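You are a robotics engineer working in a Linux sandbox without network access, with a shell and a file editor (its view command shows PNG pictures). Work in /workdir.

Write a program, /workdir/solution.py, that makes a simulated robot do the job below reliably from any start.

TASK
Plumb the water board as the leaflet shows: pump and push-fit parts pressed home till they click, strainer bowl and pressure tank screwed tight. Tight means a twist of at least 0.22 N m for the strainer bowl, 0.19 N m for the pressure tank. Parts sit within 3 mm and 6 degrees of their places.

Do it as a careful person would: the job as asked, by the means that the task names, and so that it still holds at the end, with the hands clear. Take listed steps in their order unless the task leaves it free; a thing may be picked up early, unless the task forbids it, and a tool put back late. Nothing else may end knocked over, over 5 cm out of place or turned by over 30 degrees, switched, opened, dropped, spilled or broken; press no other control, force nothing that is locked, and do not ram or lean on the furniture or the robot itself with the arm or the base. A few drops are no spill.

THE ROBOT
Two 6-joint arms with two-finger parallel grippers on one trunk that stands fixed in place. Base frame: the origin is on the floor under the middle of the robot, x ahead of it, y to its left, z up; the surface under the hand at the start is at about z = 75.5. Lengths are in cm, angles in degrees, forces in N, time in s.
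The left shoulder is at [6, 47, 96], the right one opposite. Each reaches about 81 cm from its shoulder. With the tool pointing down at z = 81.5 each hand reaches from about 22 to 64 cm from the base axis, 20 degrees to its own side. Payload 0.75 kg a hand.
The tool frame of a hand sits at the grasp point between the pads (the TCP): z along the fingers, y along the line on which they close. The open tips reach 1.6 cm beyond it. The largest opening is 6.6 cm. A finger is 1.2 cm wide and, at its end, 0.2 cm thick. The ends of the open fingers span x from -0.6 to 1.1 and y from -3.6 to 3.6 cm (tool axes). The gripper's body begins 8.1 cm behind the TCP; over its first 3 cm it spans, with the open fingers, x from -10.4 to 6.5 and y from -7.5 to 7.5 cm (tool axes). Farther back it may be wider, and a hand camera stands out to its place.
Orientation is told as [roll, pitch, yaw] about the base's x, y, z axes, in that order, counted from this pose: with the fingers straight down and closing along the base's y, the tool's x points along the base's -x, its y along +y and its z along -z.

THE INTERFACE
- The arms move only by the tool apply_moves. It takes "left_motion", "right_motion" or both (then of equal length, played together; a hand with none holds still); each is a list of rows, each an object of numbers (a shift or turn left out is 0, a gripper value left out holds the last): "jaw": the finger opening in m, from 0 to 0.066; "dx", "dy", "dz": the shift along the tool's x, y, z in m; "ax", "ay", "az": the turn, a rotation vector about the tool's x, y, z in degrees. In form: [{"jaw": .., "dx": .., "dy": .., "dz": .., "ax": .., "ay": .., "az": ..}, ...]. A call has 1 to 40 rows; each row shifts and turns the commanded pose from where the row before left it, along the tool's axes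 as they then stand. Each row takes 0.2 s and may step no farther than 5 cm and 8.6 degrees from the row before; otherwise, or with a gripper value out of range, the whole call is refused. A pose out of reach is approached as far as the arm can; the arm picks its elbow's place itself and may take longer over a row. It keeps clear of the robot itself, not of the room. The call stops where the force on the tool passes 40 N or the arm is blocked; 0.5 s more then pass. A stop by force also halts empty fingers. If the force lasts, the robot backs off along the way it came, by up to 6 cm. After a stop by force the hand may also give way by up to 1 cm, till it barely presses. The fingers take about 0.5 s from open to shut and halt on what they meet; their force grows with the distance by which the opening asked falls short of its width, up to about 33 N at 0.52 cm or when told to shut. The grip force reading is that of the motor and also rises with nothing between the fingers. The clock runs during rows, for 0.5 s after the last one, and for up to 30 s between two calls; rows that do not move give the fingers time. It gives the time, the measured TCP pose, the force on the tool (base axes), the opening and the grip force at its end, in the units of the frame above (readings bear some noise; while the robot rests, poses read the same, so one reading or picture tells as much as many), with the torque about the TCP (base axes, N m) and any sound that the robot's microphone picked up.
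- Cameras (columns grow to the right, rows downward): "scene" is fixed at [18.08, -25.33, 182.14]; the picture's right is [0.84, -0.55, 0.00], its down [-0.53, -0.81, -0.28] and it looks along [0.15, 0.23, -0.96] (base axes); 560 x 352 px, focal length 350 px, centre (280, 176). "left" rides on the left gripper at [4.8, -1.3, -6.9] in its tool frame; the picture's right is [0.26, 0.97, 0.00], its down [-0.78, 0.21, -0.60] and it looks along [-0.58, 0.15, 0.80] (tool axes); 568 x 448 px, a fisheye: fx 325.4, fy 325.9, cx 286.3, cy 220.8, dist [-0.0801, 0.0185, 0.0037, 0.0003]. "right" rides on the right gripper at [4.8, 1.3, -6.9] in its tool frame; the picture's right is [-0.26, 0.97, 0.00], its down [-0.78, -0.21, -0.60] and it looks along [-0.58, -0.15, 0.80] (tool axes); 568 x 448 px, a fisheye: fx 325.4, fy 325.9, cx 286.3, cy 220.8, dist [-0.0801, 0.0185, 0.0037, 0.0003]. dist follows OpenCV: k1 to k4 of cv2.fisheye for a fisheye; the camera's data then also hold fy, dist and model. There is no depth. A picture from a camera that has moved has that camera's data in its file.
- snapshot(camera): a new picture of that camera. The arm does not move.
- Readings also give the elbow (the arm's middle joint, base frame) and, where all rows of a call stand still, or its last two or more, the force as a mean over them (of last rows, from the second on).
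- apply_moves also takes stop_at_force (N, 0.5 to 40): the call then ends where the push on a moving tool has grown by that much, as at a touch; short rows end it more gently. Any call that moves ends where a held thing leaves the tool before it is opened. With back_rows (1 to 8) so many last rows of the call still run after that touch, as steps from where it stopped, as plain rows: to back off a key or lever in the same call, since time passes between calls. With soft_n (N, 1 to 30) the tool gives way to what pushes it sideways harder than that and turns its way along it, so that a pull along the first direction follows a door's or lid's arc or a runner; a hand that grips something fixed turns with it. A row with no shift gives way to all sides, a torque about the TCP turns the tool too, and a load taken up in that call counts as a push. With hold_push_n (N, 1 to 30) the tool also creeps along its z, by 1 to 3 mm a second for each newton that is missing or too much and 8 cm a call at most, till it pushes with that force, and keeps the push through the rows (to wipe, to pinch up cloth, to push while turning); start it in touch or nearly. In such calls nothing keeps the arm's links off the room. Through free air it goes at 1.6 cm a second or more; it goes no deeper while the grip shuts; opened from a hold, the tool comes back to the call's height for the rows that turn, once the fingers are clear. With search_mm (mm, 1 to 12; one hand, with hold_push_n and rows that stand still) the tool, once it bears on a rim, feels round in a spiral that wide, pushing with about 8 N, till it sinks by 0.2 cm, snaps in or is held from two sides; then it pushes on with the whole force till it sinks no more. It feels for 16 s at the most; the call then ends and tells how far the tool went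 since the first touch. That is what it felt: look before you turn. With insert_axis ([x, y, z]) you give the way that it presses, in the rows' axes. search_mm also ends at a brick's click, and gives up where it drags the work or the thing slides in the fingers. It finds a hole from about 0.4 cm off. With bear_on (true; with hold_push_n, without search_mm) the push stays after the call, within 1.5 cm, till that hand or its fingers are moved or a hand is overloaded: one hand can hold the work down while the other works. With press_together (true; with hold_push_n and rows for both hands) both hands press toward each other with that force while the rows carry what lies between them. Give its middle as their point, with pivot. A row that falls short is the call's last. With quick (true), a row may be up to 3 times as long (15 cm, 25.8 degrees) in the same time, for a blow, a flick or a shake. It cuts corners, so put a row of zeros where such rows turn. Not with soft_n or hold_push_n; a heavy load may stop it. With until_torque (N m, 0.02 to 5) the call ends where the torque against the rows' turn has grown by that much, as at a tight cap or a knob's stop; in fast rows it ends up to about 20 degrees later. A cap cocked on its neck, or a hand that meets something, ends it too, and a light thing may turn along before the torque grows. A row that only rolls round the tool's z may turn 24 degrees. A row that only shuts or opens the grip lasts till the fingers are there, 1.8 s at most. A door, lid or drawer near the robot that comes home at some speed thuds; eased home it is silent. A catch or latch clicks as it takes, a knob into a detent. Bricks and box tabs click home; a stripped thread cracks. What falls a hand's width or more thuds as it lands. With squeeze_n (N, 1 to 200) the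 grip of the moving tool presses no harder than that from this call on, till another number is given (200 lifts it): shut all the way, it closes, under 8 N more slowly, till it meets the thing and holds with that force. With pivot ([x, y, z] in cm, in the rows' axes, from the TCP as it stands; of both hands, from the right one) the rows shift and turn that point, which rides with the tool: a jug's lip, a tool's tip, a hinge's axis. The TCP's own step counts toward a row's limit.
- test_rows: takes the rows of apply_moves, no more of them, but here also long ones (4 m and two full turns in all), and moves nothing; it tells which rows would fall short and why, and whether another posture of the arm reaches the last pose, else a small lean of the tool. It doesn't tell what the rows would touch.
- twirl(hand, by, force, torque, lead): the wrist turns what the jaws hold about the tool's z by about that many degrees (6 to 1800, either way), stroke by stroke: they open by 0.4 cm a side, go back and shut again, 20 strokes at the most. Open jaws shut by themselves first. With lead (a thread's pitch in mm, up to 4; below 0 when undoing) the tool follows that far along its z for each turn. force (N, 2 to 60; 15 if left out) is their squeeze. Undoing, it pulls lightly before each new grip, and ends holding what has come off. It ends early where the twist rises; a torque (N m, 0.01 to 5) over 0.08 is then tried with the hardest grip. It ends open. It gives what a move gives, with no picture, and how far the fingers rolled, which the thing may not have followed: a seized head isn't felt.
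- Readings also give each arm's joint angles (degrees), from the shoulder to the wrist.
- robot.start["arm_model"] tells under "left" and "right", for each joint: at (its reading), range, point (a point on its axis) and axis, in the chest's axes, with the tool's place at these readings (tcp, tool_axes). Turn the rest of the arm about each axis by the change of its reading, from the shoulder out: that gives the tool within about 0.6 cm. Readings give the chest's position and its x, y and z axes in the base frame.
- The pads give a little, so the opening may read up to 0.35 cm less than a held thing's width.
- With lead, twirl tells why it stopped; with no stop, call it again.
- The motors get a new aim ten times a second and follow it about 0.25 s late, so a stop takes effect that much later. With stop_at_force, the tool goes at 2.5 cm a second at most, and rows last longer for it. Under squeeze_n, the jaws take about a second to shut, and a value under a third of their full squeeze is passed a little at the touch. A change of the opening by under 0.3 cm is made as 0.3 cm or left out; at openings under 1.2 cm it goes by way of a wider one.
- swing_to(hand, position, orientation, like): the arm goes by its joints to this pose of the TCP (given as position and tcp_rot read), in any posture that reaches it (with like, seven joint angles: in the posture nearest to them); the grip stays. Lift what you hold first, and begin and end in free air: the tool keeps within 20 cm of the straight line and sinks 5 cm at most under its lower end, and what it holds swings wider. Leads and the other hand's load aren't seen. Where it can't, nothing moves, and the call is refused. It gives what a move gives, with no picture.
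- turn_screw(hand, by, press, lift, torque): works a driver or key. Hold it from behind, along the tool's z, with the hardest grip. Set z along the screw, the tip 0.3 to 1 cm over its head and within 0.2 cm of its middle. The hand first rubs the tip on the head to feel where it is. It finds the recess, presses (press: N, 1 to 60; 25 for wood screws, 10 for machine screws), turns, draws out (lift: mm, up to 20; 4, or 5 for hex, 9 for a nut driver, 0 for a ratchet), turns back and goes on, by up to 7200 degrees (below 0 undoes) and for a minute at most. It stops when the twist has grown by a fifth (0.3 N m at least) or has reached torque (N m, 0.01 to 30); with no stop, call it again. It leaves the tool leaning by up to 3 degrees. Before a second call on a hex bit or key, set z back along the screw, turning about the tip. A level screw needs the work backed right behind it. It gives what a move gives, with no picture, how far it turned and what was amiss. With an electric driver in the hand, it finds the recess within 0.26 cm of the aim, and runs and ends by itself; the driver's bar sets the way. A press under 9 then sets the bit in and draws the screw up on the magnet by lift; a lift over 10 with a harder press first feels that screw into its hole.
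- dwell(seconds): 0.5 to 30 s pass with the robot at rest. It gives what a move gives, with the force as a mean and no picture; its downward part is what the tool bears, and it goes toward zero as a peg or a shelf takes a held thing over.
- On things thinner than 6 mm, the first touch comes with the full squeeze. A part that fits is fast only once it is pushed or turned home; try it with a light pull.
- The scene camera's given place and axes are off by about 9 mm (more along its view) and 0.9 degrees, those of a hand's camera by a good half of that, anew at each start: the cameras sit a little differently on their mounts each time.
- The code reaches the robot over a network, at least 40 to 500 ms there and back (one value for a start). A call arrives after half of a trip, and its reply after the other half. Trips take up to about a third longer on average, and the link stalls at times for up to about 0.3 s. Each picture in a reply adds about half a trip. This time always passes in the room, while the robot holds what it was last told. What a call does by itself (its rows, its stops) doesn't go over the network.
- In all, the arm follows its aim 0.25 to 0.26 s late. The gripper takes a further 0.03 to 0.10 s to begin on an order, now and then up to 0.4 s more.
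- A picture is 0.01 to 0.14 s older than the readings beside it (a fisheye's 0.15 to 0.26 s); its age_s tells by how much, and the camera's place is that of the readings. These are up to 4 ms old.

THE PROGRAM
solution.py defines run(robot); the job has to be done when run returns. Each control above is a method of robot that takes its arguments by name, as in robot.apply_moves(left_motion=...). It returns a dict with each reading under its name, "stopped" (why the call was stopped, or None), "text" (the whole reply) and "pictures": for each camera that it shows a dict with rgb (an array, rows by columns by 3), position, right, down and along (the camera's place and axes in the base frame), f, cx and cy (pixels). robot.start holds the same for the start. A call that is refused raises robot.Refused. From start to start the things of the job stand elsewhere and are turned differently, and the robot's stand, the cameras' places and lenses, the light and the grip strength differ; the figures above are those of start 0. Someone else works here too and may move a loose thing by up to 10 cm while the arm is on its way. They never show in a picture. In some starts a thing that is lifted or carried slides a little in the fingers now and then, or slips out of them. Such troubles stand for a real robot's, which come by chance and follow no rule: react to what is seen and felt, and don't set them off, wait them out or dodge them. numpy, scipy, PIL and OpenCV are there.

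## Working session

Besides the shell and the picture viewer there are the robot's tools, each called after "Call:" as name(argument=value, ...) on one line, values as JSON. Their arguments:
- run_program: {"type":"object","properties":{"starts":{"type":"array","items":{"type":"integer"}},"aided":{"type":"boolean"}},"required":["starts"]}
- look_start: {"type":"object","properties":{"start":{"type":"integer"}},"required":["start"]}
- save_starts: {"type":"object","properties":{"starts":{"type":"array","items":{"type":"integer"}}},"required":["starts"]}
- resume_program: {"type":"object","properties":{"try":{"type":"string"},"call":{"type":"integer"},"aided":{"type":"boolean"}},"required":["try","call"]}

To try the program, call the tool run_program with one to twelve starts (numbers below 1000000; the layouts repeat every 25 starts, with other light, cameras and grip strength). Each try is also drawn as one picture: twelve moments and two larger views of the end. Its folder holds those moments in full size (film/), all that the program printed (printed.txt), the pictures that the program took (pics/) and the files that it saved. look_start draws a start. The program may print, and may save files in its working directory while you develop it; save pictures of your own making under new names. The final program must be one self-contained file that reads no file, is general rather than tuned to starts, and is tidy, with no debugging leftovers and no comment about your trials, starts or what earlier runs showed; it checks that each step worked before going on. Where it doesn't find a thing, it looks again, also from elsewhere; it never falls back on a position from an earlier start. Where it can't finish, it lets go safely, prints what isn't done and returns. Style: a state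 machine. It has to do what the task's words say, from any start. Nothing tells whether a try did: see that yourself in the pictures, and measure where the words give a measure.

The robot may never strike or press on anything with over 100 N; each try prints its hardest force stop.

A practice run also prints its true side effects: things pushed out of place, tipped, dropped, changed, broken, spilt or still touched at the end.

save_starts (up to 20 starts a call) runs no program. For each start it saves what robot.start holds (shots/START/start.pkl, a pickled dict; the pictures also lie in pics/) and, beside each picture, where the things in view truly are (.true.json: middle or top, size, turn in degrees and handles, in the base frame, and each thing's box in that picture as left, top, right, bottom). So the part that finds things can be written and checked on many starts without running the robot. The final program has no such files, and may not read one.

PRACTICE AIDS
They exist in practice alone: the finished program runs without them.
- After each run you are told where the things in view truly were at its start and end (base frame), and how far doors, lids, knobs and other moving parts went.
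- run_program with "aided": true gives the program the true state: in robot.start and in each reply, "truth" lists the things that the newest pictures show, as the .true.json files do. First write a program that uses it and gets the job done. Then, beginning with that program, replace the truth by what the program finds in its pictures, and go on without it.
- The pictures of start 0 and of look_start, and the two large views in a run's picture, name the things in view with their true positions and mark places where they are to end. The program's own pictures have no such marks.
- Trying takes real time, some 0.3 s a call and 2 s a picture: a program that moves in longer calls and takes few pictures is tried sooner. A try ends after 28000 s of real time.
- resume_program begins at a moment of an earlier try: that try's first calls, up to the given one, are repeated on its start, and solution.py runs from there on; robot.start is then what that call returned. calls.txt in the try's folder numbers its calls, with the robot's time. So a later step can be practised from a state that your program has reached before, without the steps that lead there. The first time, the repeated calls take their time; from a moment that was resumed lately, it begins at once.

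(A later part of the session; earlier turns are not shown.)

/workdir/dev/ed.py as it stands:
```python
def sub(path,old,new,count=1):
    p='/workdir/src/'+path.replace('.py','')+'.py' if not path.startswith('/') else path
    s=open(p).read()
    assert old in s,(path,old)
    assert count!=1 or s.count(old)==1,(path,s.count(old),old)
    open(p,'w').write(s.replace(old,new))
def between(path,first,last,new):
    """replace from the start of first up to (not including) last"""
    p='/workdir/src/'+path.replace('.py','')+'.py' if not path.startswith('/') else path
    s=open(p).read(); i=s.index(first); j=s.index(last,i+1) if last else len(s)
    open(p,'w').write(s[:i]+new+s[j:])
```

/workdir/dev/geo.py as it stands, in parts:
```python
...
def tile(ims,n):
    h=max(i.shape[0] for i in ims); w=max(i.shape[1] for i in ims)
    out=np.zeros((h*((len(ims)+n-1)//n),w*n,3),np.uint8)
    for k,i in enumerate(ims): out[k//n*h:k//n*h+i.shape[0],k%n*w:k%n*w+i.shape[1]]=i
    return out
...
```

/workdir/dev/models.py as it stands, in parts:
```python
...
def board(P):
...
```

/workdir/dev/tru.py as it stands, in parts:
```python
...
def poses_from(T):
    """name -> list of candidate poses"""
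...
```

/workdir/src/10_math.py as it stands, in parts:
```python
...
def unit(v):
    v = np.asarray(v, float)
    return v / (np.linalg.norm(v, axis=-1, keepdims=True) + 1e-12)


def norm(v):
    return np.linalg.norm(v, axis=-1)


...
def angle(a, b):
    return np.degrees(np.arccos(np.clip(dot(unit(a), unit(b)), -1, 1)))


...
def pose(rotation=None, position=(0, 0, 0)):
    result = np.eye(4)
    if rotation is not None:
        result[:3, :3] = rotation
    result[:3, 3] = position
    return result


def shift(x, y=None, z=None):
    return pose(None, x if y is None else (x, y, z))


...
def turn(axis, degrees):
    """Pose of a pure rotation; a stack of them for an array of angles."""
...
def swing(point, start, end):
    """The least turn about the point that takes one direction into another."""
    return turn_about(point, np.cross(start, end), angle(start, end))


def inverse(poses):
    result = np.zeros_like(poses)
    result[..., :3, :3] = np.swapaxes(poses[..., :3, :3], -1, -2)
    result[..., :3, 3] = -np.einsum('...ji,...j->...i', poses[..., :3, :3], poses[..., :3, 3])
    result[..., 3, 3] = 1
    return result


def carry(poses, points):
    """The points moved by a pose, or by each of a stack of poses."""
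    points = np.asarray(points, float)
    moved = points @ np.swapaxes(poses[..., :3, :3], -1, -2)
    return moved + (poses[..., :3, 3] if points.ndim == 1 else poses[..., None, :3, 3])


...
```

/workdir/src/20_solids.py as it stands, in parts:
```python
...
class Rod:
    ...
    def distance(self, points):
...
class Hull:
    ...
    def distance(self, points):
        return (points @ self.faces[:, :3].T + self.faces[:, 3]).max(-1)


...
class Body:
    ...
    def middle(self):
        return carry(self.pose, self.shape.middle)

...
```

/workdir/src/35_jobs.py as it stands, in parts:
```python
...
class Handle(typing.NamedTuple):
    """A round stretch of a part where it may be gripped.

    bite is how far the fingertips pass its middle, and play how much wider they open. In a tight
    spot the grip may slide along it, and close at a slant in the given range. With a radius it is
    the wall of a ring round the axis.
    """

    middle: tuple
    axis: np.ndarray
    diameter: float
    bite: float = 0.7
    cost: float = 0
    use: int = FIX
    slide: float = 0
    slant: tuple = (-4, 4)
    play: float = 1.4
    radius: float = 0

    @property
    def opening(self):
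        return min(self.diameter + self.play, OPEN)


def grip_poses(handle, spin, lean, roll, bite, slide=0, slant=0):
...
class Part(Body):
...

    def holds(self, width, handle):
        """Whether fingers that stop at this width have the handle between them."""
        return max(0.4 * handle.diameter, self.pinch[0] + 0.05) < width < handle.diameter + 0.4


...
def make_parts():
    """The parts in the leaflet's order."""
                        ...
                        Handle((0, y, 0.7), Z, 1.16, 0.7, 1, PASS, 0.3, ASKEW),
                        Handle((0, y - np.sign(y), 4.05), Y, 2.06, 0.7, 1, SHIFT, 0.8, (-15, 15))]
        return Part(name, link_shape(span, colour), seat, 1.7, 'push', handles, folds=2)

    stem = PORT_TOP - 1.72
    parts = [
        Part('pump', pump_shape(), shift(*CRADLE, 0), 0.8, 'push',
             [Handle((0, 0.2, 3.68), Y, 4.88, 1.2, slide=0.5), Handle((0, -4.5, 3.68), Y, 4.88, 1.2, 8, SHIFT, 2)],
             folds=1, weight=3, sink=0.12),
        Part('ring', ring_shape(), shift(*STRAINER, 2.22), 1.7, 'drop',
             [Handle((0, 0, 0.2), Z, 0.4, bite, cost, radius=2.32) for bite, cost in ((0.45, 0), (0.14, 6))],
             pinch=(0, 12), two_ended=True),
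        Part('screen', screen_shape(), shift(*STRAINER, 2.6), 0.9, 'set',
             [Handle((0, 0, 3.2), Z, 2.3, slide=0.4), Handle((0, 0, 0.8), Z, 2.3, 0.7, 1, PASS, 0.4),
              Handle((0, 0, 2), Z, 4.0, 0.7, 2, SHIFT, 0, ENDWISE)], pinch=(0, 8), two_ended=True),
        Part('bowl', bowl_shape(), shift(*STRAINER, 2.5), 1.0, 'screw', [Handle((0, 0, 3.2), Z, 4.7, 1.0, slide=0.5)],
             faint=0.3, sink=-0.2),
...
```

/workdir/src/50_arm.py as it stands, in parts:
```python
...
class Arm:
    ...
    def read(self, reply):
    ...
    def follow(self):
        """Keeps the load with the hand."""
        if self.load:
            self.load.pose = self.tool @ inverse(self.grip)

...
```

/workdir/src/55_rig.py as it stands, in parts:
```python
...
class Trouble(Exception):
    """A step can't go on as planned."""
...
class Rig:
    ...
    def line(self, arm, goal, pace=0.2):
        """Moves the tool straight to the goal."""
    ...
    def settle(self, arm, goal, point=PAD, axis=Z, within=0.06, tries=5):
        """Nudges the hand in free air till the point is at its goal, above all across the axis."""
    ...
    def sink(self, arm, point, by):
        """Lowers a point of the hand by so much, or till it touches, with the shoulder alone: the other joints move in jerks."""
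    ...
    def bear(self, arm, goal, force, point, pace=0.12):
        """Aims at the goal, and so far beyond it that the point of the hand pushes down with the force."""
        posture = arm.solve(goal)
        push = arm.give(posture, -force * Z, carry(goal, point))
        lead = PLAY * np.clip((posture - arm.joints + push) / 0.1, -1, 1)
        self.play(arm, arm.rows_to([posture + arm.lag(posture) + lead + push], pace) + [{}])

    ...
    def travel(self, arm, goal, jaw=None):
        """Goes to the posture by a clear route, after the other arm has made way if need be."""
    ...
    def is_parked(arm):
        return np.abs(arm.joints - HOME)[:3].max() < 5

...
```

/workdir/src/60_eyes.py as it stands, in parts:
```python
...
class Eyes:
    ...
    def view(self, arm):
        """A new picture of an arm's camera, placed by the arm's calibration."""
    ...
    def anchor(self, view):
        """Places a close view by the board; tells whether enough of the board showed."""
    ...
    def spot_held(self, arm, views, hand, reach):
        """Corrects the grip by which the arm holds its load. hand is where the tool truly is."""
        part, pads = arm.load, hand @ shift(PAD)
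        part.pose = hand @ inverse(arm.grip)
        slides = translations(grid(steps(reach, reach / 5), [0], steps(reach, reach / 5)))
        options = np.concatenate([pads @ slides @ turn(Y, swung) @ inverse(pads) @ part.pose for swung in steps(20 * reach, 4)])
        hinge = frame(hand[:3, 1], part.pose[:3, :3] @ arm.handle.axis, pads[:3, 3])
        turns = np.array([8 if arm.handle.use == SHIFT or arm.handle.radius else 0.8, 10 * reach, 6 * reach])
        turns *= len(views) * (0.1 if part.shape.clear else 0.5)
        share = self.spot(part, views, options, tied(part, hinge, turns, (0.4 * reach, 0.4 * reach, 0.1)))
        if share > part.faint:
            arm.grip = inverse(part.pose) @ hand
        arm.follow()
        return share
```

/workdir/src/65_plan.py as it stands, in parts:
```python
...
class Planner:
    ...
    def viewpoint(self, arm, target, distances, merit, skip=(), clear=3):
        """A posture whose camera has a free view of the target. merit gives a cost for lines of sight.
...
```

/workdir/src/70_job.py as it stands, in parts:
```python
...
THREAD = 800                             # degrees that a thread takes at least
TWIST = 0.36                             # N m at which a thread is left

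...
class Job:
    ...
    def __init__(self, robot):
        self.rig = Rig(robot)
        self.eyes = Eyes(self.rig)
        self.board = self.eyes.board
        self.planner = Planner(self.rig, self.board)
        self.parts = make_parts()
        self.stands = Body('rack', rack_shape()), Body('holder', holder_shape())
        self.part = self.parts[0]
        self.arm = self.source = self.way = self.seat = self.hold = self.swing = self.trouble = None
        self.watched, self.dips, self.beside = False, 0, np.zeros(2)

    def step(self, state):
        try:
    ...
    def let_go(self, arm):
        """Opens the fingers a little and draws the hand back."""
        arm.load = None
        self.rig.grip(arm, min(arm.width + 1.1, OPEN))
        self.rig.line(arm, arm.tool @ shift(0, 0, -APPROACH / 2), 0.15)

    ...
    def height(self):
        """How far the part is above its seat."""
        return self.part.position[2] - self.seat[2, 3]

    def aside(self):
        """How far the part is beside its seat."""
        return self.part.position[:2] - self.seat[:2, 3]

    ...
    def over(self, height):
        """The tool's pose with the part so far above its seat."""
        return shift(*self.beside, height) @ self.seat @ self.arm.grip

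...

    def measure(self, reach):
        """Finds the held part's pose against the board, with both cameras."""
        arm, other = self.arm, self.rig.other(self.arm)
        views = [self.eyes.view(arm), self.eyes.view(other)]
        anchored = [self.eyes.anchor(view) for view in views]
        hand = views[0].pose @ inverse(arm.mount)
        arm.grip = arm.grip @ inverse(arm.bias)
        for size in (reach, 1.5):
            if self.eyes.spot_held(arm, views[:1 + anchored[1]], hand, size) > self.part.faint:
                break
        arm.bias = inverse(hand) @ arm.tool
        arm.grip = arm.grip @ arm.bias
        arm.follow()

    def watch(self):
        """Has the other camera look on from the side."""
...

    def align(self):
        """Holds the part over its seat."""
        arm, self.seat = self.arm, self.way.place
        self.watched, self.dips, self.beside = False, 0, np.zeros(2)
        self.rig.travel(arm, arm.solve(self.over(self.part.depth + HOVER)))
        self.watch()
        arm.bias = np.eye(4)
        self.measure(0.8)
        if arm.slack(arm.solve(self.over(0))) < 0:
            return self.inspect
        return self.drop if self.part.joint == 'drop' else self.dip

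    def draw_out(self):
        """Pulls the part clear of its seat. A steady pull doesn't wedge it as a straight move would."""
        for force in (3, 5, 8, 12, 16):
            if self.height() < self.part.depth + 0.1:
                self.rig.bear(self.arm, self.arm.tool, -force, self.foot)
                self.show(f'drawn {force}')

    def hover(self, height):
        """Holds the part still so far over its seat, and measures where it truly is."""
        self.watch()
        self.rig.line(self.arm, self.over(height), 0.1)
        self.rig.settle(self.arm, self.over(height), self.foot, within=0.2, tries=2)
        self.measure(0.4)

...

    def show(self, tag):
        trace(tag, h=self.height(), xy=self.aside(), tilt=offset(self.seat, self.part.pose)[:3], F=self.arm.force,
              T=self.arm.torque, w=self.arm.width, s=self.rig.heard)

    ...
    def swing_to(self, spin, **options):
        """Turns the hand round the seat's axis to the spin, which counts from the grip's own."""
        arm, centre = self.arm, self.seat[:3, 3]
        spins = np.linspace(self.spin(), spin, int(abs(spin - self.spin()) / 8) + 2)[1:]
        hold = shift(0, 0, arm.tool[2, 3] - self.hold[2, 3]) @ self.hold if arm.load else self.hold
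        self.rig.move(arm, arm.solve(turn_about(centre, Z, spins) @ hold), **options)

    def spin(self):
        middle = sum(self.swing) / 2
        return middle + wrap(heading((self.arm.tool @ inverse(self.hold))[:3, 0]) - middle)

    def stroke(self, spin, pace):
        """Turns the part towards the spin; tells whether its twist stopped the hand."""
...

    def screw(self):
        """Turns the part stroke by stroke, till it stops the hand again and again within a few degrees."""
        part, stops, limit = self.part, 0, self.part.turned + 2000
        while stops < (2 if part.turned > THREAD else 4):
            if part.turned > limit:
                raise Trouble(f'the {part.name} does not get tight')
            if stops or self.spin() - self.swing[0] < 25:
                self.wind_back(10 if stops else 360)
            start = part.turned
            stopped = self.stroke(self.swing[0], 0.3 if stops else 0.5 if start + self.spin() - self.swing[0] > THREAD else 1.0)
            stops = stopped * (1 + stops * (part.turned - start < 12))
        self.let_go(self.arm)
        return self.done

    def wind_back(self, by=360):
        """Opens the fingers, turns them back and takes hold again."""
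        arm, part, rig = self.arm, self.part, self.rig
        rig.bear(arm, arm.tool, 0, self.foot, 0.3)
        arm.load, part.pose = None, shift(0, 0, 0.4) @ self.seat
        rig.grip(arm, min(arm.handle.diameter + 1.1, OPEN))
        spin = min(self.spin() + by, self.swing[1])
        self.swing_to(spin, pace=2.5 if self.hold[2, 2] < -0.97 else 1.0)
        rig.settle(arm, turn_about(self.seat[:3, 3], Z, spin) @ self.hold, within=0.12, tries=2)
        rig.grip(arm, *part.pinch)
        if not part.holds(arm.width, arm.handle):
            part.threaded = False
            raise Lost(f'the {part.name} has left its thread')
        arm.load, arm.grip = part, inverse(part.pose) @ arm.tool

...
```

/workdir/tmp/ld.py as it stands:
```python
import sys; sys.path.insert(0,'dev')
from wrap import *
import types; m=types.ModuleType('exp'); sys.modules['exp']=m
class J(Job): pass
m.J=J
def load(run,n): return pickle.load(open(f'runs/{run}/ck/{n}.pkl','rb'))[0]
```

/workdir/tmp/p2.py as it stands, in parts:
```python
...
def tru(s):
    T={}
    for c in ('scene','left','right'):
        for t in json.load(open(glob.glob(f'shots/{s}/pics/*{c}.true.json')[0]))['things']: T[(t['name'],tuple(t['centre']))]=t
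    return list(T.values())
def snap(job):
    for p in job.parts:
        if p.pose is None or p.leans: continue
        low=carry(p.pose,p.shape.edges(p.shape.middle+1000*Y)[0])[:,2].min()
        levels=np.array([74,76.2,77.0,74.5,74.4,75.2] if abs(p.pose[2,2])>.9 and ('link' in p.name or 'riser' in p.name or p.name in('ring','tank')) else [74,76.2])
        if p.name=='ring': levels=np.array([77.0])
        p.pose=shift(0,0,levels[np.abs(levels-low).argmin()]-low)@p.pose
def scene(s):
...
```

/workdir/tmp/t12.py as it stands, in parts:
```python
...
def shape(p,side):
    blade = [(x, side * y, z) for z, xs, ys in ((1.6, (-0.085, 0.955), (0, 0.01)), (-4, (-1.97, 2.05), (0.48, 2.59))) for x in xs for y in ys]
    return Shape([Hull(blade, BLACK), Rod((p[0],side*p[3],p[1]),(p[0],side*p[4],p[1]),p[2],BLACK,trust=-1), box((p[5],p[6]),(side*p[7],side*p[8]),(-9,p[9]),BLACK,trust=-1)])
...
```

View /workdir/tmp/a.png

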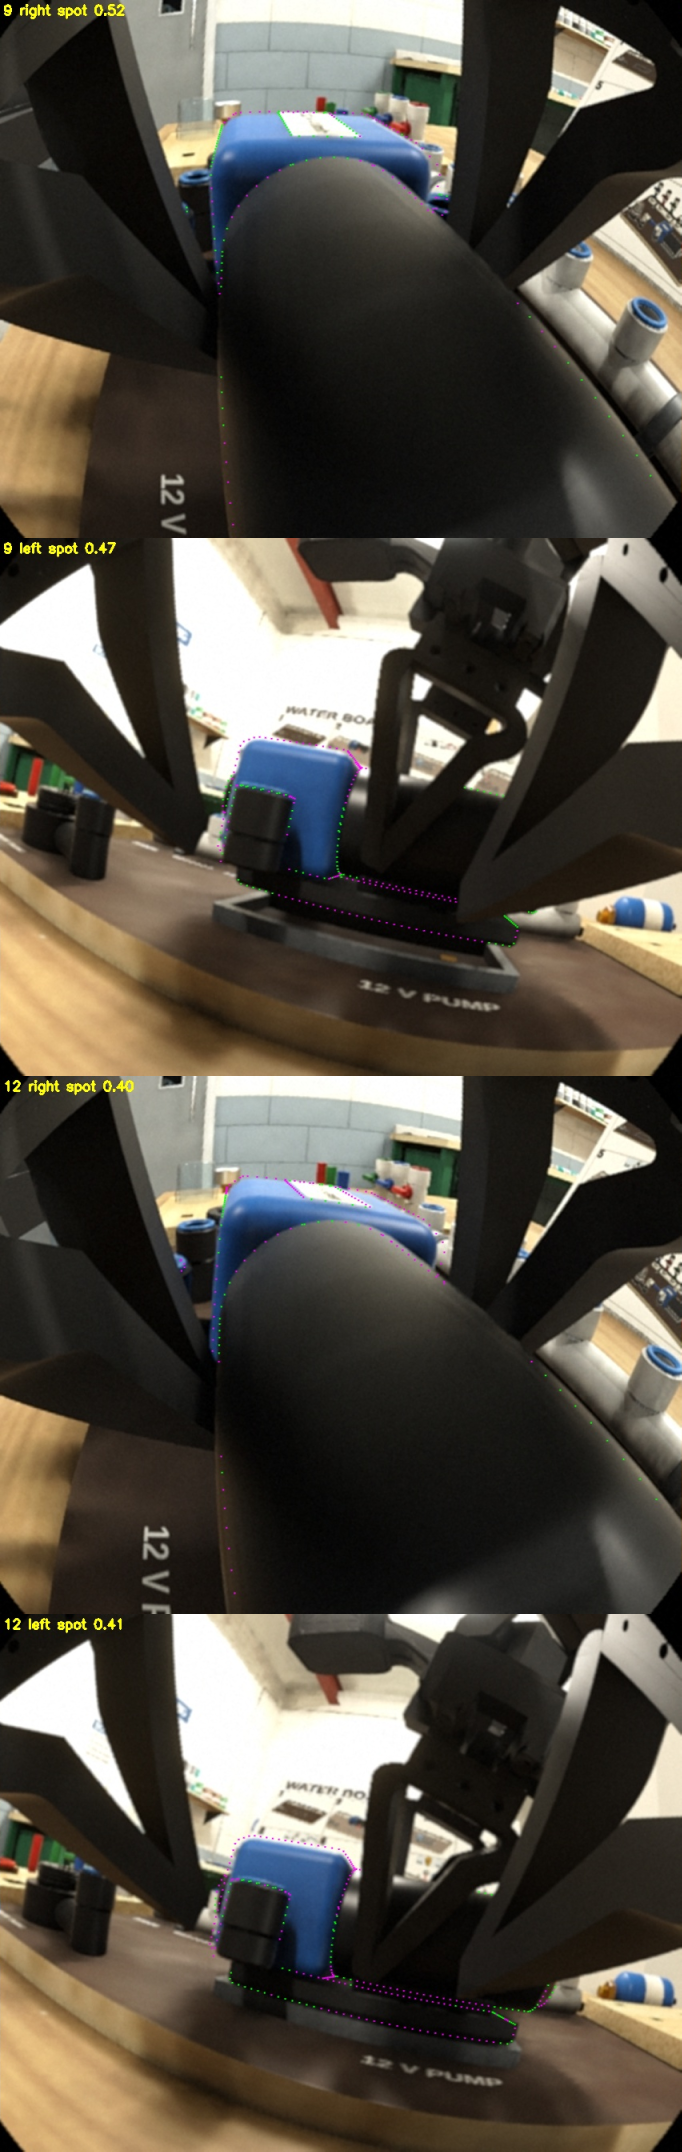

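```bash
cd /workdir; cp -r src tmp/src_bak_039; cat > tmp/e1.py <<'E'
import sys; sys.path.insert(0,'dev')
from ed import *
between('70_job','    def measure(self, reach):','    def align(self):','''    def watch(self, across):
        """Has the other camera look on from the side, as squarely across this direction as it can."""
        other, across = self.rig.other(self.arm), unit(across * (1, 1, 0))
        self.rig.travel(other, self.planner.viewpoint(
            other, self.seat[:3, 3] + (self.part.depth + 0.5) * Z, (14, 18, 23, 29, 36),
            lambda sights: norm(sights) / 6 + 4 * (unit(sights) @ across) ** 2 + 8 * unit(sights)[:, 2] ** 2, [self.part]), OPEN)

    def measure(self, reach, twice=False):
        """Finds the held part's pose against the board with both cameras, the other one from one side or from two."""
        arm, other = self.arm, self.rig.other(self.arm)
        if self.rig.is_parked(other) or not self.watched:
            self.watch(np.cross(self.over(0)[:3, 1], Z))
        views, self.watched = [self.eyes.view(arm), self.eyes.view(other)], True
        if twice:
            self.watch(views[1].position - self.seat[:3, 3])
            views.append(self.eyes.view(other))
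        views = [view for view in views if self.eyes.anchor(view) or view.arm is arm]
        hand = views[0].pose @ inverse(arm.mount)
        arm.grip = arm.grip @ inverse(arm.bias)
        seen = any(self.eyes.spot_held(arm, views, hand, size) > self.part.faint for size in (reach, 1.5))
        arm.bias = inverse(hand) @ arm.tool
        arm.grip = arm.grip @ arm.bias
        arm.follow()
        return seen

''')
sub('70_job','''        self.watch()
        arm.bias = np.eye(4)
''','''        arm.bias = np.eye(4)
''')
between('70_job','    def hover(self, height):','    def show(self','''    def hover(self, height, twice=False):
        """Holds the part still so far over its seat, and measures where it truly is."""
        self.rig.line(self.arm, self.over(height), 0.1)
        self.rig.settle(self.arm, self.over(height), self.foot, within=0.2, tries=2)
        self.measure(0.4, twice)

    def dip(self):
        """Tries the part at its seat's mouth.

        After a miss it aims a little to the side on which the part went down, and later farther round each time.
        """
        arm, part, rig, count = self.arm, self.part, self.rig, max(self.dips - 2, 0)
        lowest = np.clip(part.pose[:2, 2], -0.07, 0.07) * (self.dips > 0)
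        self.draw_out()
        if self.dips == DIPS:
            raise Trouble(f'the {part.name} does not go in')
        self.hover(part.depth + 1.1, twice=self.dips > 0 or part.broad)
        self.dips += 1
        self.beside = lowest + 0.09 * np.sqrt(count) * turn(Z, 137.5 * count + 90 * part.setbacks)[:2, 0]
        mouth, arc = self.over(part.depth), unit(arm.arc(part.position))
        rig.line(arm, shift(-0.55 * arc) @ mouth, 0.08)
        rig.settle(arm, shift(-0.4 * arc) @ mouth, self.foot, arc)
        self.show(f'over {self.dips}')
        rig.heard = ''
        rig.sink(arm, self.foot, self.height() - part.depth + 0.2)
        self.show('touch')
        return self.enter

    def enter(self):
        """Leans on the part till all of its lower end is in the seat's mouth. A broad one may tip in the fingers instead."""
        arm, part = self.arm, self.part
        for force in (3, 6, 6):
            self.rig.bear(arm, self.over(self.height() - 0.1), force, self.foot)
            self.show('dipped')
            if norm(self.aside()) > 0.6:
                break
            if part.broad and self.height() < part.depth - part.sink:
                seen = self.measure(0.5)
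                self.show('seen')
                if not seen and self.dips < 3 or angle(part.pose[:3, 2], Z) > 4:
                    break
            if carry(part.pose, part.sole)[:, 2].max() < self.seat[2, 3] + part.depth - part.sink:
                return {'push': self.press, 'set': self.settle_in, 'screw': self.start_thread}[part.joint]
        return self.dip

''')
sub('70_job','''        self.watch()
        self.measure(0.8)
        return self.enter''','''        self.measure(0.8, twice=True)
        return self.enter''')
between('70_job','    def screw(self):','    def wind_back(','''    def screw(self):
        """Turns the part stroke by stroke, till it stops the hand and proves tight."""
        part, idle, proofs, limit = self.part, 0, 0, self.part.turned + 2000
        while proofs < (1 if part.turned > THREAD else 3):
            if part.turned > limit:
                raise Trouble(f'the {part.name} does not get tight')
            if self.spin() - self.swing[0] < 25:
                self.wind_back()
            late = part.turned + self.spin() - self.swing[0] > THREAD
            if self.stroke(self.swing[0], 0.5 if late else 1.0):
                proofs = (proofs + 1) * self.is_tight(idle)
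            elif not late:
                idle = max(idle, self.arm.torque[2])
        self.let_go(self.arm)
        return self.done

    def is_tight(self, idle):
        """Turns on in short steps with a new grip; tells whether the twist rises well over that of idle turning."""
        self.wind_back(max(self.swing[0] + 30 - self.spin(), 5))
        for _ in range(4):
            self.swing_to(self.spin() - 7, pace=0.4, push=3)
            self.part.turned += 7
            self.show(f'tried {idle:.2f}')
            if self.arm.torque[2] > idle + TWIST:
                return True
        return False

''')
sub('70_job','TWIST = 0.36                             # N m at which a thread is left','TWIST = 0.4                              # N m at which a thread is left')
sub('70_job','        self.watched, self.dips, self.beside = False, 0, np.zeros(2)\n\n    def step','        self.watched, self.dips, self.beside = False, 0, np.zeros(2)\n\n    def step')
sub('35_jobs','folds=1, weight=3, sink=0.12)','folds=1, weight=3, faint=0.28, sink=0.12)')
sub('35_jobs','''    def holds(self''','''    @property
    def broad(self):
        return np.ptp(self.sole, axis=0).max() > 6

    def holds(self''')
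sub('60_eyes','turns *= len(views) * (0.1','turns *= min(len(views), 2) * (0.1')
E
python3 tmp/e1.py; cat > tmp/x.py <<'E'
import sys; sys.path.insert(0,'dev')
from S import *
for p in make_parts(): print(p.name,p.broad,len(p.sole),np.ptp(p.sole,axis=0).round(2))
E
python3 tmp/x.py; cat dev/S.py; grep -n "def unit" -A4 src/10_math.py; cat tmp/p2.py
```

```text
pump True 7 [ 4.66 11.8   0.  ]
ring False 20 [4.74 4.61 0.03]
screen False 4 [2.26 2.4  0.  ]
bowl False 9 [4.88 4.83 0.  ]
short link True 2 [0.  7.5 0. ]
long link True 3 [0.22 9.   0.  ]
tank False 1 [0. 0. 0.]
stop False 6 [1.02 1.18 0.  ]
gauge False 2 [0.58 0.58 0.  ]
green riser False 5 [1.15 1.18 0.1 ]
red riser False 5 [1.15 1.18 0.1 ]
blue riser False 5 [1.15 1.18 0.1 ]
green valve False 2 [2.18 0.   0.  ]
red valve False 2 [2.18 0.   0.  ]
blue valve False 2 [2.18 0.   0.  ]
import os; os.environ['OPENBLAS_NUM_THREADS']='1'
import glob as _g
for _f in sorted(_g.glob('/workdir/src/*.py')): exec(compile(open(_f).read(),_f,'exec'))
import pickle,json,time,sys
from geo import save,tile,start,truth,calls
np.set_printoptions(precision=2,suppress=True,linewidth=200)
def draw(view,outlines,s=1,crop=None,flip=True,text=None):
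    im=cv2.resize(view.rgb,None,fx=s,fy=s,interpolation=cv2.INTER_CUBIC)
    for o in outlines:
        if o.view is not view: continue
        f=getattr(o,'found',np.ones(len(o)))
        for p,k in zip(view.project(o.points()),f):
            cv2.circle(im,tuple(int(v) for v in ((p+.5)*s-.5)*16),16 if s>1.5 else 8,(0,255,0) if k>.5 else (255,0,255),-1,cv2.LINE_AA,4)
    if crop is not None:
        c,r=crop; c=np.clip(c,r,view.size-r); im=im[int((c[1]-r)*s):int((c[1]+r)*s),int((c[0]-r)*s):int((c[0]+r)*s)]
    if flip and view.dist is not None: im=im[::-1,::-1].copy()
    if text is not None: cv2.putText(im,str(text),(4,18),0,.55,(255,255,0),2)
    return im
def render(view,bodies,step=1):
    u,v=np.meshgrid(np.arange(0,view.size[0],step),np.arange(0,view.size[1],step))
    d,c,t,i=cast(bodies+view.hand,view.position,view.rays(np.stack([u,v],-1).reshape(-1,2).astype(float)))
    return c.reshape(u.shape+(3,)).astype(np.uint8)
6:def unit(v):
7-    v = np.asarray(v, float)
8-    return v / (np.linalg.norm(v, axis=-1, keepdims=True) + 1e-12)
9-
10-
from ld import *
import glob
PARTS=make_parts()
def tru(s):
    T={}
    for c in ('scene','left','right'):
        for t in json.load(open(glob.glob(f'shots/{s}/pics/*{c}.true.json')[0]))['things']: T[(t['name'],tuple(t['centre']))]=t
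    return list(T.values())
def snap(job):
    for p in job.parts:
        if p.pose is None or p.leans: continue
        low=carry(p.pose,p.shape.edges(p.shape.middle+1000*Y)[0])[:,2].min()
        levels=np.array([74,76.2,77.0,74.5,74.4,75.2] if abs(p.pose[2,2])>.9 and ('link' in p.name or 'riser' in p.name or p.name in('ring','tank')) else [74,76.2])
        if p.name=='ring': levels=np.array([77.0])
        p.pose=shift(0,0,levels[np.abs(levels-low).argmin()]-low)@p.pose
def scene(s):
    f=sorted(g for g in glob.glob(f'runs/*_start{s}/ck/42.pkl') if int(g[5:8])>=33)
    if f:
        job=pickle.load(open(f[-1],'rb'))[0]
    elif s<12:
        rig,e,V,T=pickle.load(open(f'tmp/sv{s}.pkl','rb')); b=e.board; F=pickle.load(open(f'tmp/fd{s}.pkl','rb'))
        job=J.__new__(J); job.rig,job.eyes,job.board,job.planner,job.parts=rig,e,b,Planner(rig,b),make_parts()
        for p in job.parts: p.pose=F.get(p.name)
        rig.bodies=[b,Body('wall',wall_shape(),b.pose),Body('rack',rack_shape(),F['rack']),Body('holder',holder_shape(),F['holder']),Body('leaflet',leaflet_shape(),F['leaflet'])]+job.parts
        for a in rig.arms: a.joints=HOME.copy()
    else: return None
    job.rig.bodies[1].shape=wall_shape()
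    for q in PARTS: q.grips
    refresh(job,PARTS)
    snap(job)
    return job
def views_of(job,d):
    out=[]
    for f in sorted(glob.glob(d+'/pics/*.png'))[3:]:
        side=f[:-4].split('_')[-1]; c=json.load(open(f[:-3]+'json')); c['rgb']=cv2.imread(f)[...,::-1].copy()
        v=View(c); arm=getattr(job.rig,side); v.arm=arm; v.joints=arm.nominal_joints(v.pose@inverse(arm.stated_mount)); v.width=6.6; v.beside=[]; Eyes.place(v); out.append(v)
    return out
if __name__=='__main__':
  for s in eval(sys.argv[1]):
    job=scene(s)
    if job is None: continue
    rig,e,pl=job.rig,job.eyes,job.planner; out=[]; t=time.process_time()
    for p in job.parts:
        try:
            if p.pose is None: raise Trouble
            arm,g,h=pl.pick_for(p); c=pl.pick_costs(arm,p,Grips(p,g[None],[h]))[0]; w=pl.way_on(arm,p,g,h,pl.seat_costs(p))
            gap=rig.gaps(arm.balls(arm.solve(p.pose@g),min(h.diameter+h.play,OPEN)),[p])
            o=f"{p.name[:7]}:{arm.side[0]}{'*' if h.play<1 else ''}{'FPS'[h.use]} d{h.diameter:.1f} {c:.0f}/{angle((p.pose@g)[:3,2],-Z):.0f} g{gap:.2f} {w.kind}{w.cost:.0f}"
            if w.kind=='fix':
                o+=f'/{angle(g[:3,2],-Z):.0f}'
                if w.cost+c<12: o=None
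            if w.kind=='pass': o+=f'/{angle(p.grips.poses[w.index][:3,2],-Z):.0f}'
            if w.kind=='lay': o+=f'@{carry(inverse(e.board.pose),w.place[:3,3])[:2].round()}t{angle(w.place[:3,2],Z):.0f}'
            if o: out.append(o)
        except Trouble as x: out.append(f'{p.name} FAIL')
        p.pose=e.board.pose@p.seat
    print(s,e.board.position[:2].round(),'t%.0f'%(time.process_time()-t),' | '.join(out),flush=True)
```

```bash
cd /workdir; cat > tmp/e2.py <<'E'
import sys; sys.path.insert(0,'dev')
from ed import *
between('70_job','    def screw(self):','    def is_tight(','''    def screw(self):
        """Turns the part stroke by stroke, till it stops the hand and proves tight."""
        part, proofs, limit = self.part, 0, self.part.turned + 2000
        idle = 0.1 + 0.4 * norm(self.hold[:2, 2])
        while proofs < (1 if part.turned > THREAD else 3):
            if part.turned > limit:
                raise Trouble(f'the {part.name} does not get tight')
            if self.spin() - self.swing[0] < 25:
                self.wind_back()
            late = part.turned + self.spin() - self.swing[0] > THREAD
            stopped = self.stroke(self.swing[0], 0.5 if late else 1.0)
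            if not stopped and not late:
                idle = max(idle, self.arm.torque[2])
            proofs = proofs + 1 if stopped and self.is_tight(idle) else 0
        self.let_go(self.arm)
        return self.done

''')
E
python3 tmp/e2.py; (python3 tmp/p2.py 'range(12)' > tmp/pa.txt 2>&1 &) ; python3 tmp/p2.py 'range(12,24)' > tmp/pb.txt 2>&1; sleep 20; cat tmp/pa.txt tmp/pb.txt | cut -c1-420
```

```text
0 [43. -0.] t14 tank:rF d5.6 4/30 g0.87 lay24@[-10. -21.]t90 | stop:lP d1.2 4/1 g0.45 pass17/10
1 [53. -0.] t11 stop:l*S d2.0 7/28 g0.24 lay19@[-16.   9.]t0 | gauge:l*F d4.2 6/47 g2.11 lay44@[-16.  21.]t0
2 [53. -5.] t11 short link FAIL | stop:lP d1.2 5/10 g0.33 pass17/20 | gauge:lF d4.2 1/2 g2.00 lay20@[-16.  12.]t0
3 [ 48. -15.] t12 screen FAIL | long li:rP d1.2 5/3 g0.29 pass15/36 | tank:rF d5.6 3/23 g0.84 lay24@[ -1. -45.]t90 | stop:lP d1.2 4/1 g0.38 pass17/10 | green r:lF d1.2 1/10 g1.67 lay16@[-16.  21.]t0 | green v:lF d2.2 4/49 g2.31 fix8/50
4 [48.  1.] t16 short l:rP d1.2 7/39 g0.22 pass15/28 | long li:r*P d1.3 10/26 g0.22 pass14/14 | stop:l*P d1.3 10/20 g0.14 pass18/20
5 [ 48. -14.] t11 long li:rP d1.2 5/8 g0.24 pass15/36 | tank:rF d5.6 6/26 g0.26 lay23@[  2. -39.]t90 | stop:rF d1.8 8/51 g0.15 fix5/40 | gauge:lF d4.2 2/32 g2.85 lay17@[-16.   6.]t0 | green r:lF d1.2 1/9 g1.69 lay16@[-16.  21.]t0
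6 [44. 10.] t11 short l:rF d1.2 5/42 g1.08 fix9/41 | stop FAIL
7 [54.  9.] t10 short l:rP d2.1 6/40 g0.61 pass15/28 | long li:rF d1.2 4/49 g0.74 fix9/48 | tank:r*S d1.6 19/56 g0.13 lay27@[-16. -55.]t90 | stop:lP d1.2 5/11 g0.31 pass19/40 | gauge:lF d4.2 6/52 g0.92 fix8/50
8 [48. -0.] t14 tank:r*F d5.6 6/36 g0.68 lay22@[-19. -15.]t90 | stop:lP d1.2 4/1 g0.37 pass18/10
9 [49.  0.] t16 long li:r*P d1.3 8/26 g0.21 pass14/14 | tank:r*F d5.6 8/39 g0.55 lay22@[-19. -18.]t90 | stop:lP d1.2 4/8 g0.39 pass17/20 | gauge:lF d4.2 5/50 g0.38 fix10/50
10 [48.  5.] t11 tank:rF d5.6 3/34 g1.14 lay23@[ -1. -44.]t90 | stop:lP d1.2 4/9 g0.36 pass18/20
11 [53. -0.] t11 short link FAIL | stop:lP d1.2 6/37 g0.34 pass17/30 | gauge:rF d4.2 4/49 g1.71 fix12/50
12 [43.  0.] t16 short l:r*P d1.2 8/18 g0.31 pass14/28 | stop:lP d1.2 5/10 g0.33 pass18/10
13 [48.  5.] t14 short l:rF d1.2 9/44 g0.11 fix5/44 | tank:r*F d5.6 10/27 g0.12 lay23@[ -4. -45.]t90 | stop:l*P d1.3 12/27 g0.03 pass19/20
14 [48.  4.] t15 short link FAIL | tank:r*F d5.6 11/28 g0.10 lay23@[-14. -51.]t90 | stop:l*P d1.2 11/33 g0.08 pass18/20
15 [48.  0.] t17 short l:r*P d1.2 9/23 g0.40 pass15/28 | tank:r*F d5.6 7/28 g0.54 lay21@[-22. -33.]t90 | stop:lP d1.2 7/40 g0.19 pass17/20
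16 [48. -0.] t14 long li:rP d1.2 8/40 g0.14 pass14/10 | tank:r*F d5.6 8/38 g0.35 lay22@[-10. -45.]t90 | stop:lP d1.2 4/10 g0.34 pass17/20
17 [53. -0.] t12 short l:r*S d2.1 12/45 g0.09 lay18@[-16. -42.]t0 | long li:rP d1.2 4/0 g0.33 pass14/14 | tank FAIL | stop:lP d1.2 4/0 g0.40 pass18/30 | gauge:lF d4.2 1/0 g1.67 lay43@[-16.  21.]t0
18 [ 48. -16.] t15 short l:rP d1.2 6/20 g0.20 pass24/130 | tank:r*F d5.6 7/42 g0.47 fix20/70 | stop FAIL | gauge:lF d4.2 1/0 g3.00 lay17@[-16.  18.]t0 | green r:lF d1.2 1/10 g1.78 lay16@[-16.  21.]t0 | green v:lF d2.2 3/60 g2.48 fix11/60
19 [48.  5.] t12 tank:r*F d5.7 7/41 g0.57 lay24@[ -7. -39.]t90 | stop:lP d1.2 4/10 g0.34 pass18/20
20 [48.  5.] t16 short l:r*P d1.2 10/33 g0.08 pass14/28 | tank:r*F d5.7 10/30 g0.19 lay22@[-22. -42.]t90 | stop:lP d1.2 4/10 g0.34 pass18/20
21 [ 48. -15.] t10 tank:rF d5.6 5/44 g0.45 fix11/50 | stop:lP d1.2 6/10 g0.17 pass17/10 | gauge FAIL | green r:lF d1.2 1/0 g1.87 lay16@[-16.  18.]t0 | green v:lF d2.2 3/60 g2.47 fix10/60
22 [49.  5.] t16 short l:r*P d1.3 8/34 g0.29 pass14/28 | long li:rP d1.2 4/0 g0.33 pass14/0 | tank:r*S d0.8 13/22 g0.79 lay23@[-19. -51.]t90 | stop:l*P d1.2 12/20 g0.04 pass19/20
23 [54.  0.] t11 short l:r*P d1.2 11/33 g0.38 pass17/44 | stop FAIL | gauge:lF d4.2 1/8 g2.77 lay43@[-16.  21.]t0
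```

```bash
cd /workdir; cat > tmp/top.py <<'E'
from p2 import *
def top(job,centre,half,px=420,part=None):
    xs=np.linspace(half,-half,px); X,Yy=np.meshgrid(centre[0]+xs,centre[1]+xs,indexing='ij')
    im=np.full((px,px,3),(200,170,120),np.uint8); P=np.c_[X.ravel(),Yy.ravel(),np.zeros(px*px)]
    H=np.zeros(px*px)
    for b in job.rig.bodies:
        if b.pose is None or b.name in('wall',): continue
        near=np.flatnonzero(norm(P[:,:2]-b.middle[:2])<b.shape.reach)
        if not len(near): continue
        for z in np.arange(74.2,86,.5):
            Q=P[near]+z*Z; ins=near[b.distance(Q,np.full(len(Q),.3))<0.1]; ins=ins[H[ins]<z]; H[ins]=z
            c=np.array((255,40,40) if b is part else {'board':(90,70,60),'rack':(230,210,150),'holder':(230,210,150),'leaflet':(240,240,240)}.get(b.name,(40,90,200)))
            im.reshape(-1,3)[ins]=np.clip(c*(0.6+(z-74)*.07),0,255)
    k=px/2/half; to=lambda p:(int(px/2-(p[1]-centre[1])*k),int(px/2-(p[0]-centre[0])*k))
    for a in job.rig.arms:
        for r in(58,66,74): cv2.circle(im,to(a.shoulder),int(r*k),(0,160,0) if a.sign>0 else (160,0,160),1)
    return im
if __name__=='__main__':
    ims=[]
    for s,n in eval(sys.argv[1]):
        job=scene(s); part=[p for p in job.parts if p.name==n][0]
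        for p in job.parts[:job.parts.index(part)]: p.pose=job.board.pose@p.seat
        im=top(job,part.middle,20,330,part); cv2.putText(im,f'{s} {n}',(4,16),0,.55,(0,0,0),2); ims.append(im)
        print(s,n,part.middle,'z',part.pose[:3,2],'y',part.pose[:3,1],'d',[round(norm(part.middle[:2]-a.shoulder[:2])) for a in job.rig.arms])
    cv2.imwrite('tmp/a.png',tile(ims,4)[...,::-1].copy())
E
cd tmp; ln -sfn ../runs runs 2>/dev/null; rm -f runs; cd ..; python3 tmp/top.py "[(2,'short link'),(11,'short link'),(14,'short link'),(3,'screen'),(6,'stop'),(18,'stop'),(23,'stop'),(17,'tank'),(21,'gauge'),(1,'gauge'),(17,'gauge'),(23,'gauge')]"
```

```text
2 short link [ 70.44 -12.33  75.11] z [-0.95  0.3   0.02] y [-0.3  -0.95 -0.02] d [88, 73]
11 short link [ 73.16 -33.17  75.08] z [ 1.   -0.04 -0.  ] y [ 0.04  1.   -0.01] d [105, 69]
14 short link [68.2   9.03 75.03] z [-0.98  0.18  0.  ] y [-0.18 -0.98  0.  ] d [73, 84]
3 screen [66.28  7.28 76.04] z [-0.01  0.    1.  ] y [-0.  1. -0.] d [72, 81]Traceback (most recent call last):
  File "/workdir/tmp/top.py", line 23, in <module>
    im=top(job,part.middle,20,330,part); cv2.putText(im,f'{s} {n}',(4,16),0,.55,(0,0,0),2); ims.append(im)
               ^^^^^^^^^^^
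  File "/workdir/src/20_solids.py", line 183, in middle
    return carry(self.pose, self.shape.middle)
  File "/workdir/src/10_math.py", line 79, in carry
    moved = points @ np.swapaxes(poses[..., :3, :3], -1, -2)
                                 ~~~~~^^^^^^^^^^^^^
TypeError: 'NoneType' object is not subscriptable
```

View /workdir/tmp/a.png

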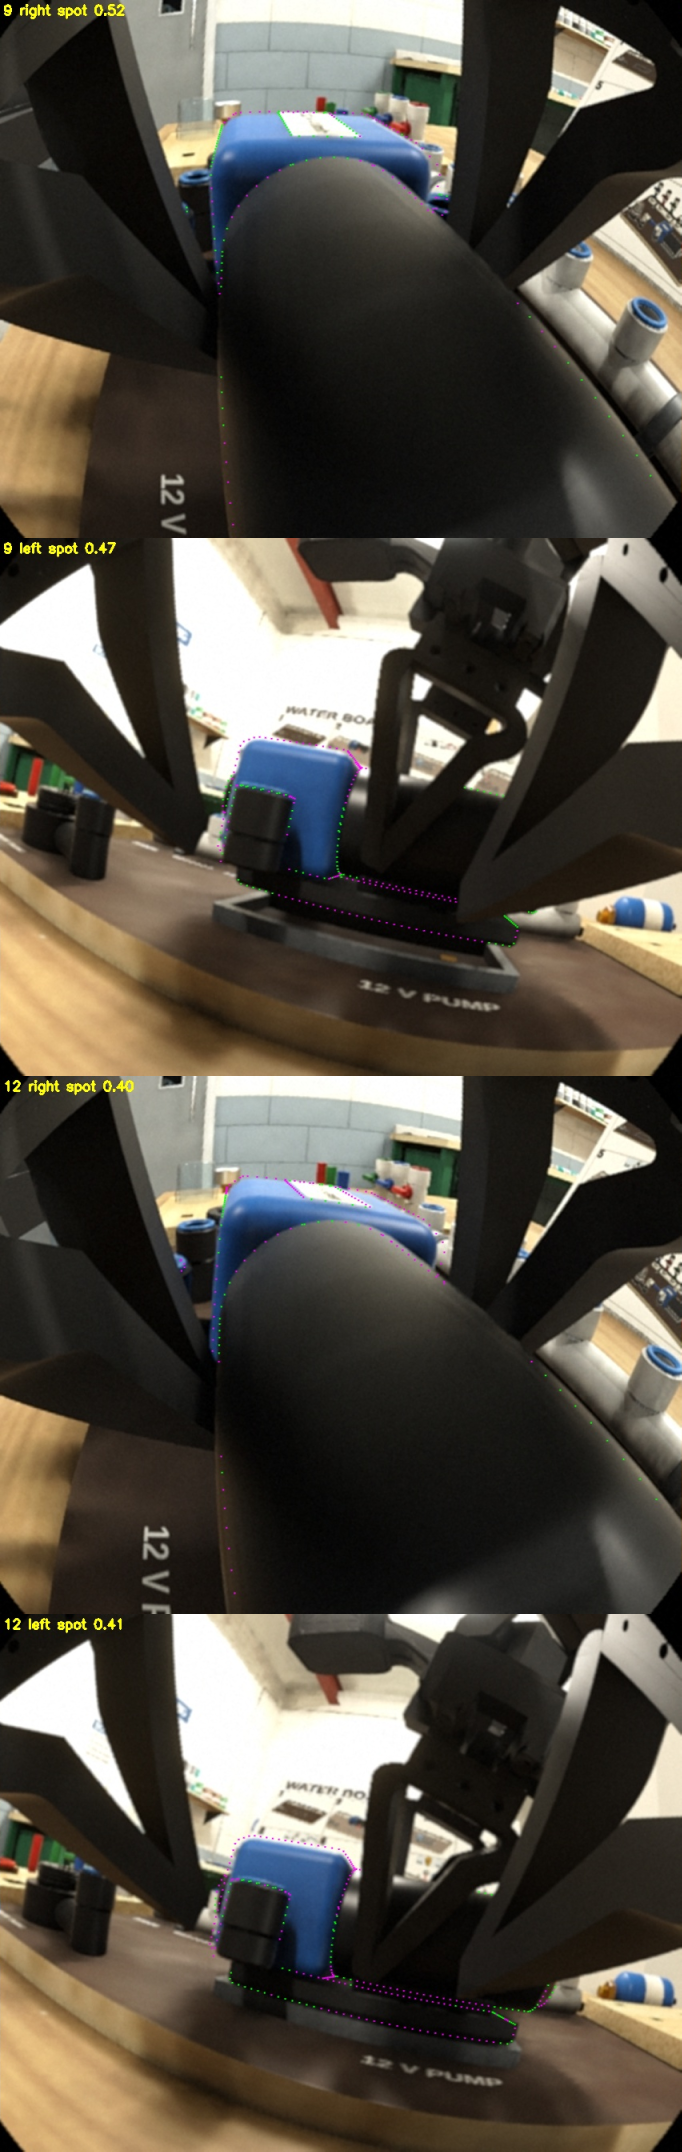

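```bash
cd /workdir; python3 - <<'E'
s=open('tmp/p2.py').read()
s=s.replace("    snap(job)\n    return job","""    for p in job.parts:
        if p.pose is None:
            print(s,p.name,'from truth'); p.pose=poses_from(tru(s))[p.name][0]
    snap(job)
    return job""")
open('tmp/p2.py','w').write(s)
E
python3 tmp/top.py "[(2,'short link'),(11,'short link'),(14,'short link'),(3,'screen'),(6,'stop'),(18,'stop'),(23,'stop'),(17,'tank'),(21,'gauge'),(1,'gauge'),(17,'gauge'),(23,'gauge')]"
```

```text
2 short link [ 70.44 -12.33  75.11] z [-0.95  0.3   0.02] y [-0.3  -0.95 -0.02] d [88, 73]
11 short link [ 73.16 -33.17  75.08] z [ 1.   -0.04 -0.  ] y [ 0.04  1.   -0.01] d [105, 69]
14 short link [68.2   9.03 75.03] z [-0.98  0.18  0.  ] y [-0.18 -0.98  0.  ] d [73, 84]
3 screen [66.28  7.28 76.04] z [-0.01  0.    1.  ] y [-0.  1. -0.] d [72, 81]
6 stop from truth
6 stop [29.23 23.18 74.9 ] z [ 0.84 -0.54  0.  ] y [0.54 0.84 0.  ] d [33, 74]
18 stop [71.32 15.98 74.9 ] z [-0.39 -0.92 -0.  ] y [ 0.92 -0.39 -0.  ] d [72, 91]
23 stop [58.54 22.61 74.9 ] z [ 0.78  0.63 -0.  ] y [-0.63  0.78 -0.  ] d [58, 87]
17 tank [ 77.82 -34.58  76.79] z [ 0.25 -0.97 -0.  ] y [ 0.97  0.25 -0.  ] d [109, 73]
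21 gauge [68.37  6.83 76.8 ] z [-0.  0.  1.] y [0.13 0.99 0.  ] d [74, 82]
1 gauge [76.48 28.24 76.82] z [-0.04  0.    1.  ] y [ 0.05  1.   -0.  ] d [73, 103]
17 gauge [51.11 44.96 76.8 ] z [-0. -0.  1.] y [0.01 1.   0.  ] d [45, 102]
23 gauge [41.88 50.61 76.73] z [-0.03 -0.04  1.  ] y [-0.3   0.95  0.03] d [36, 104]
```

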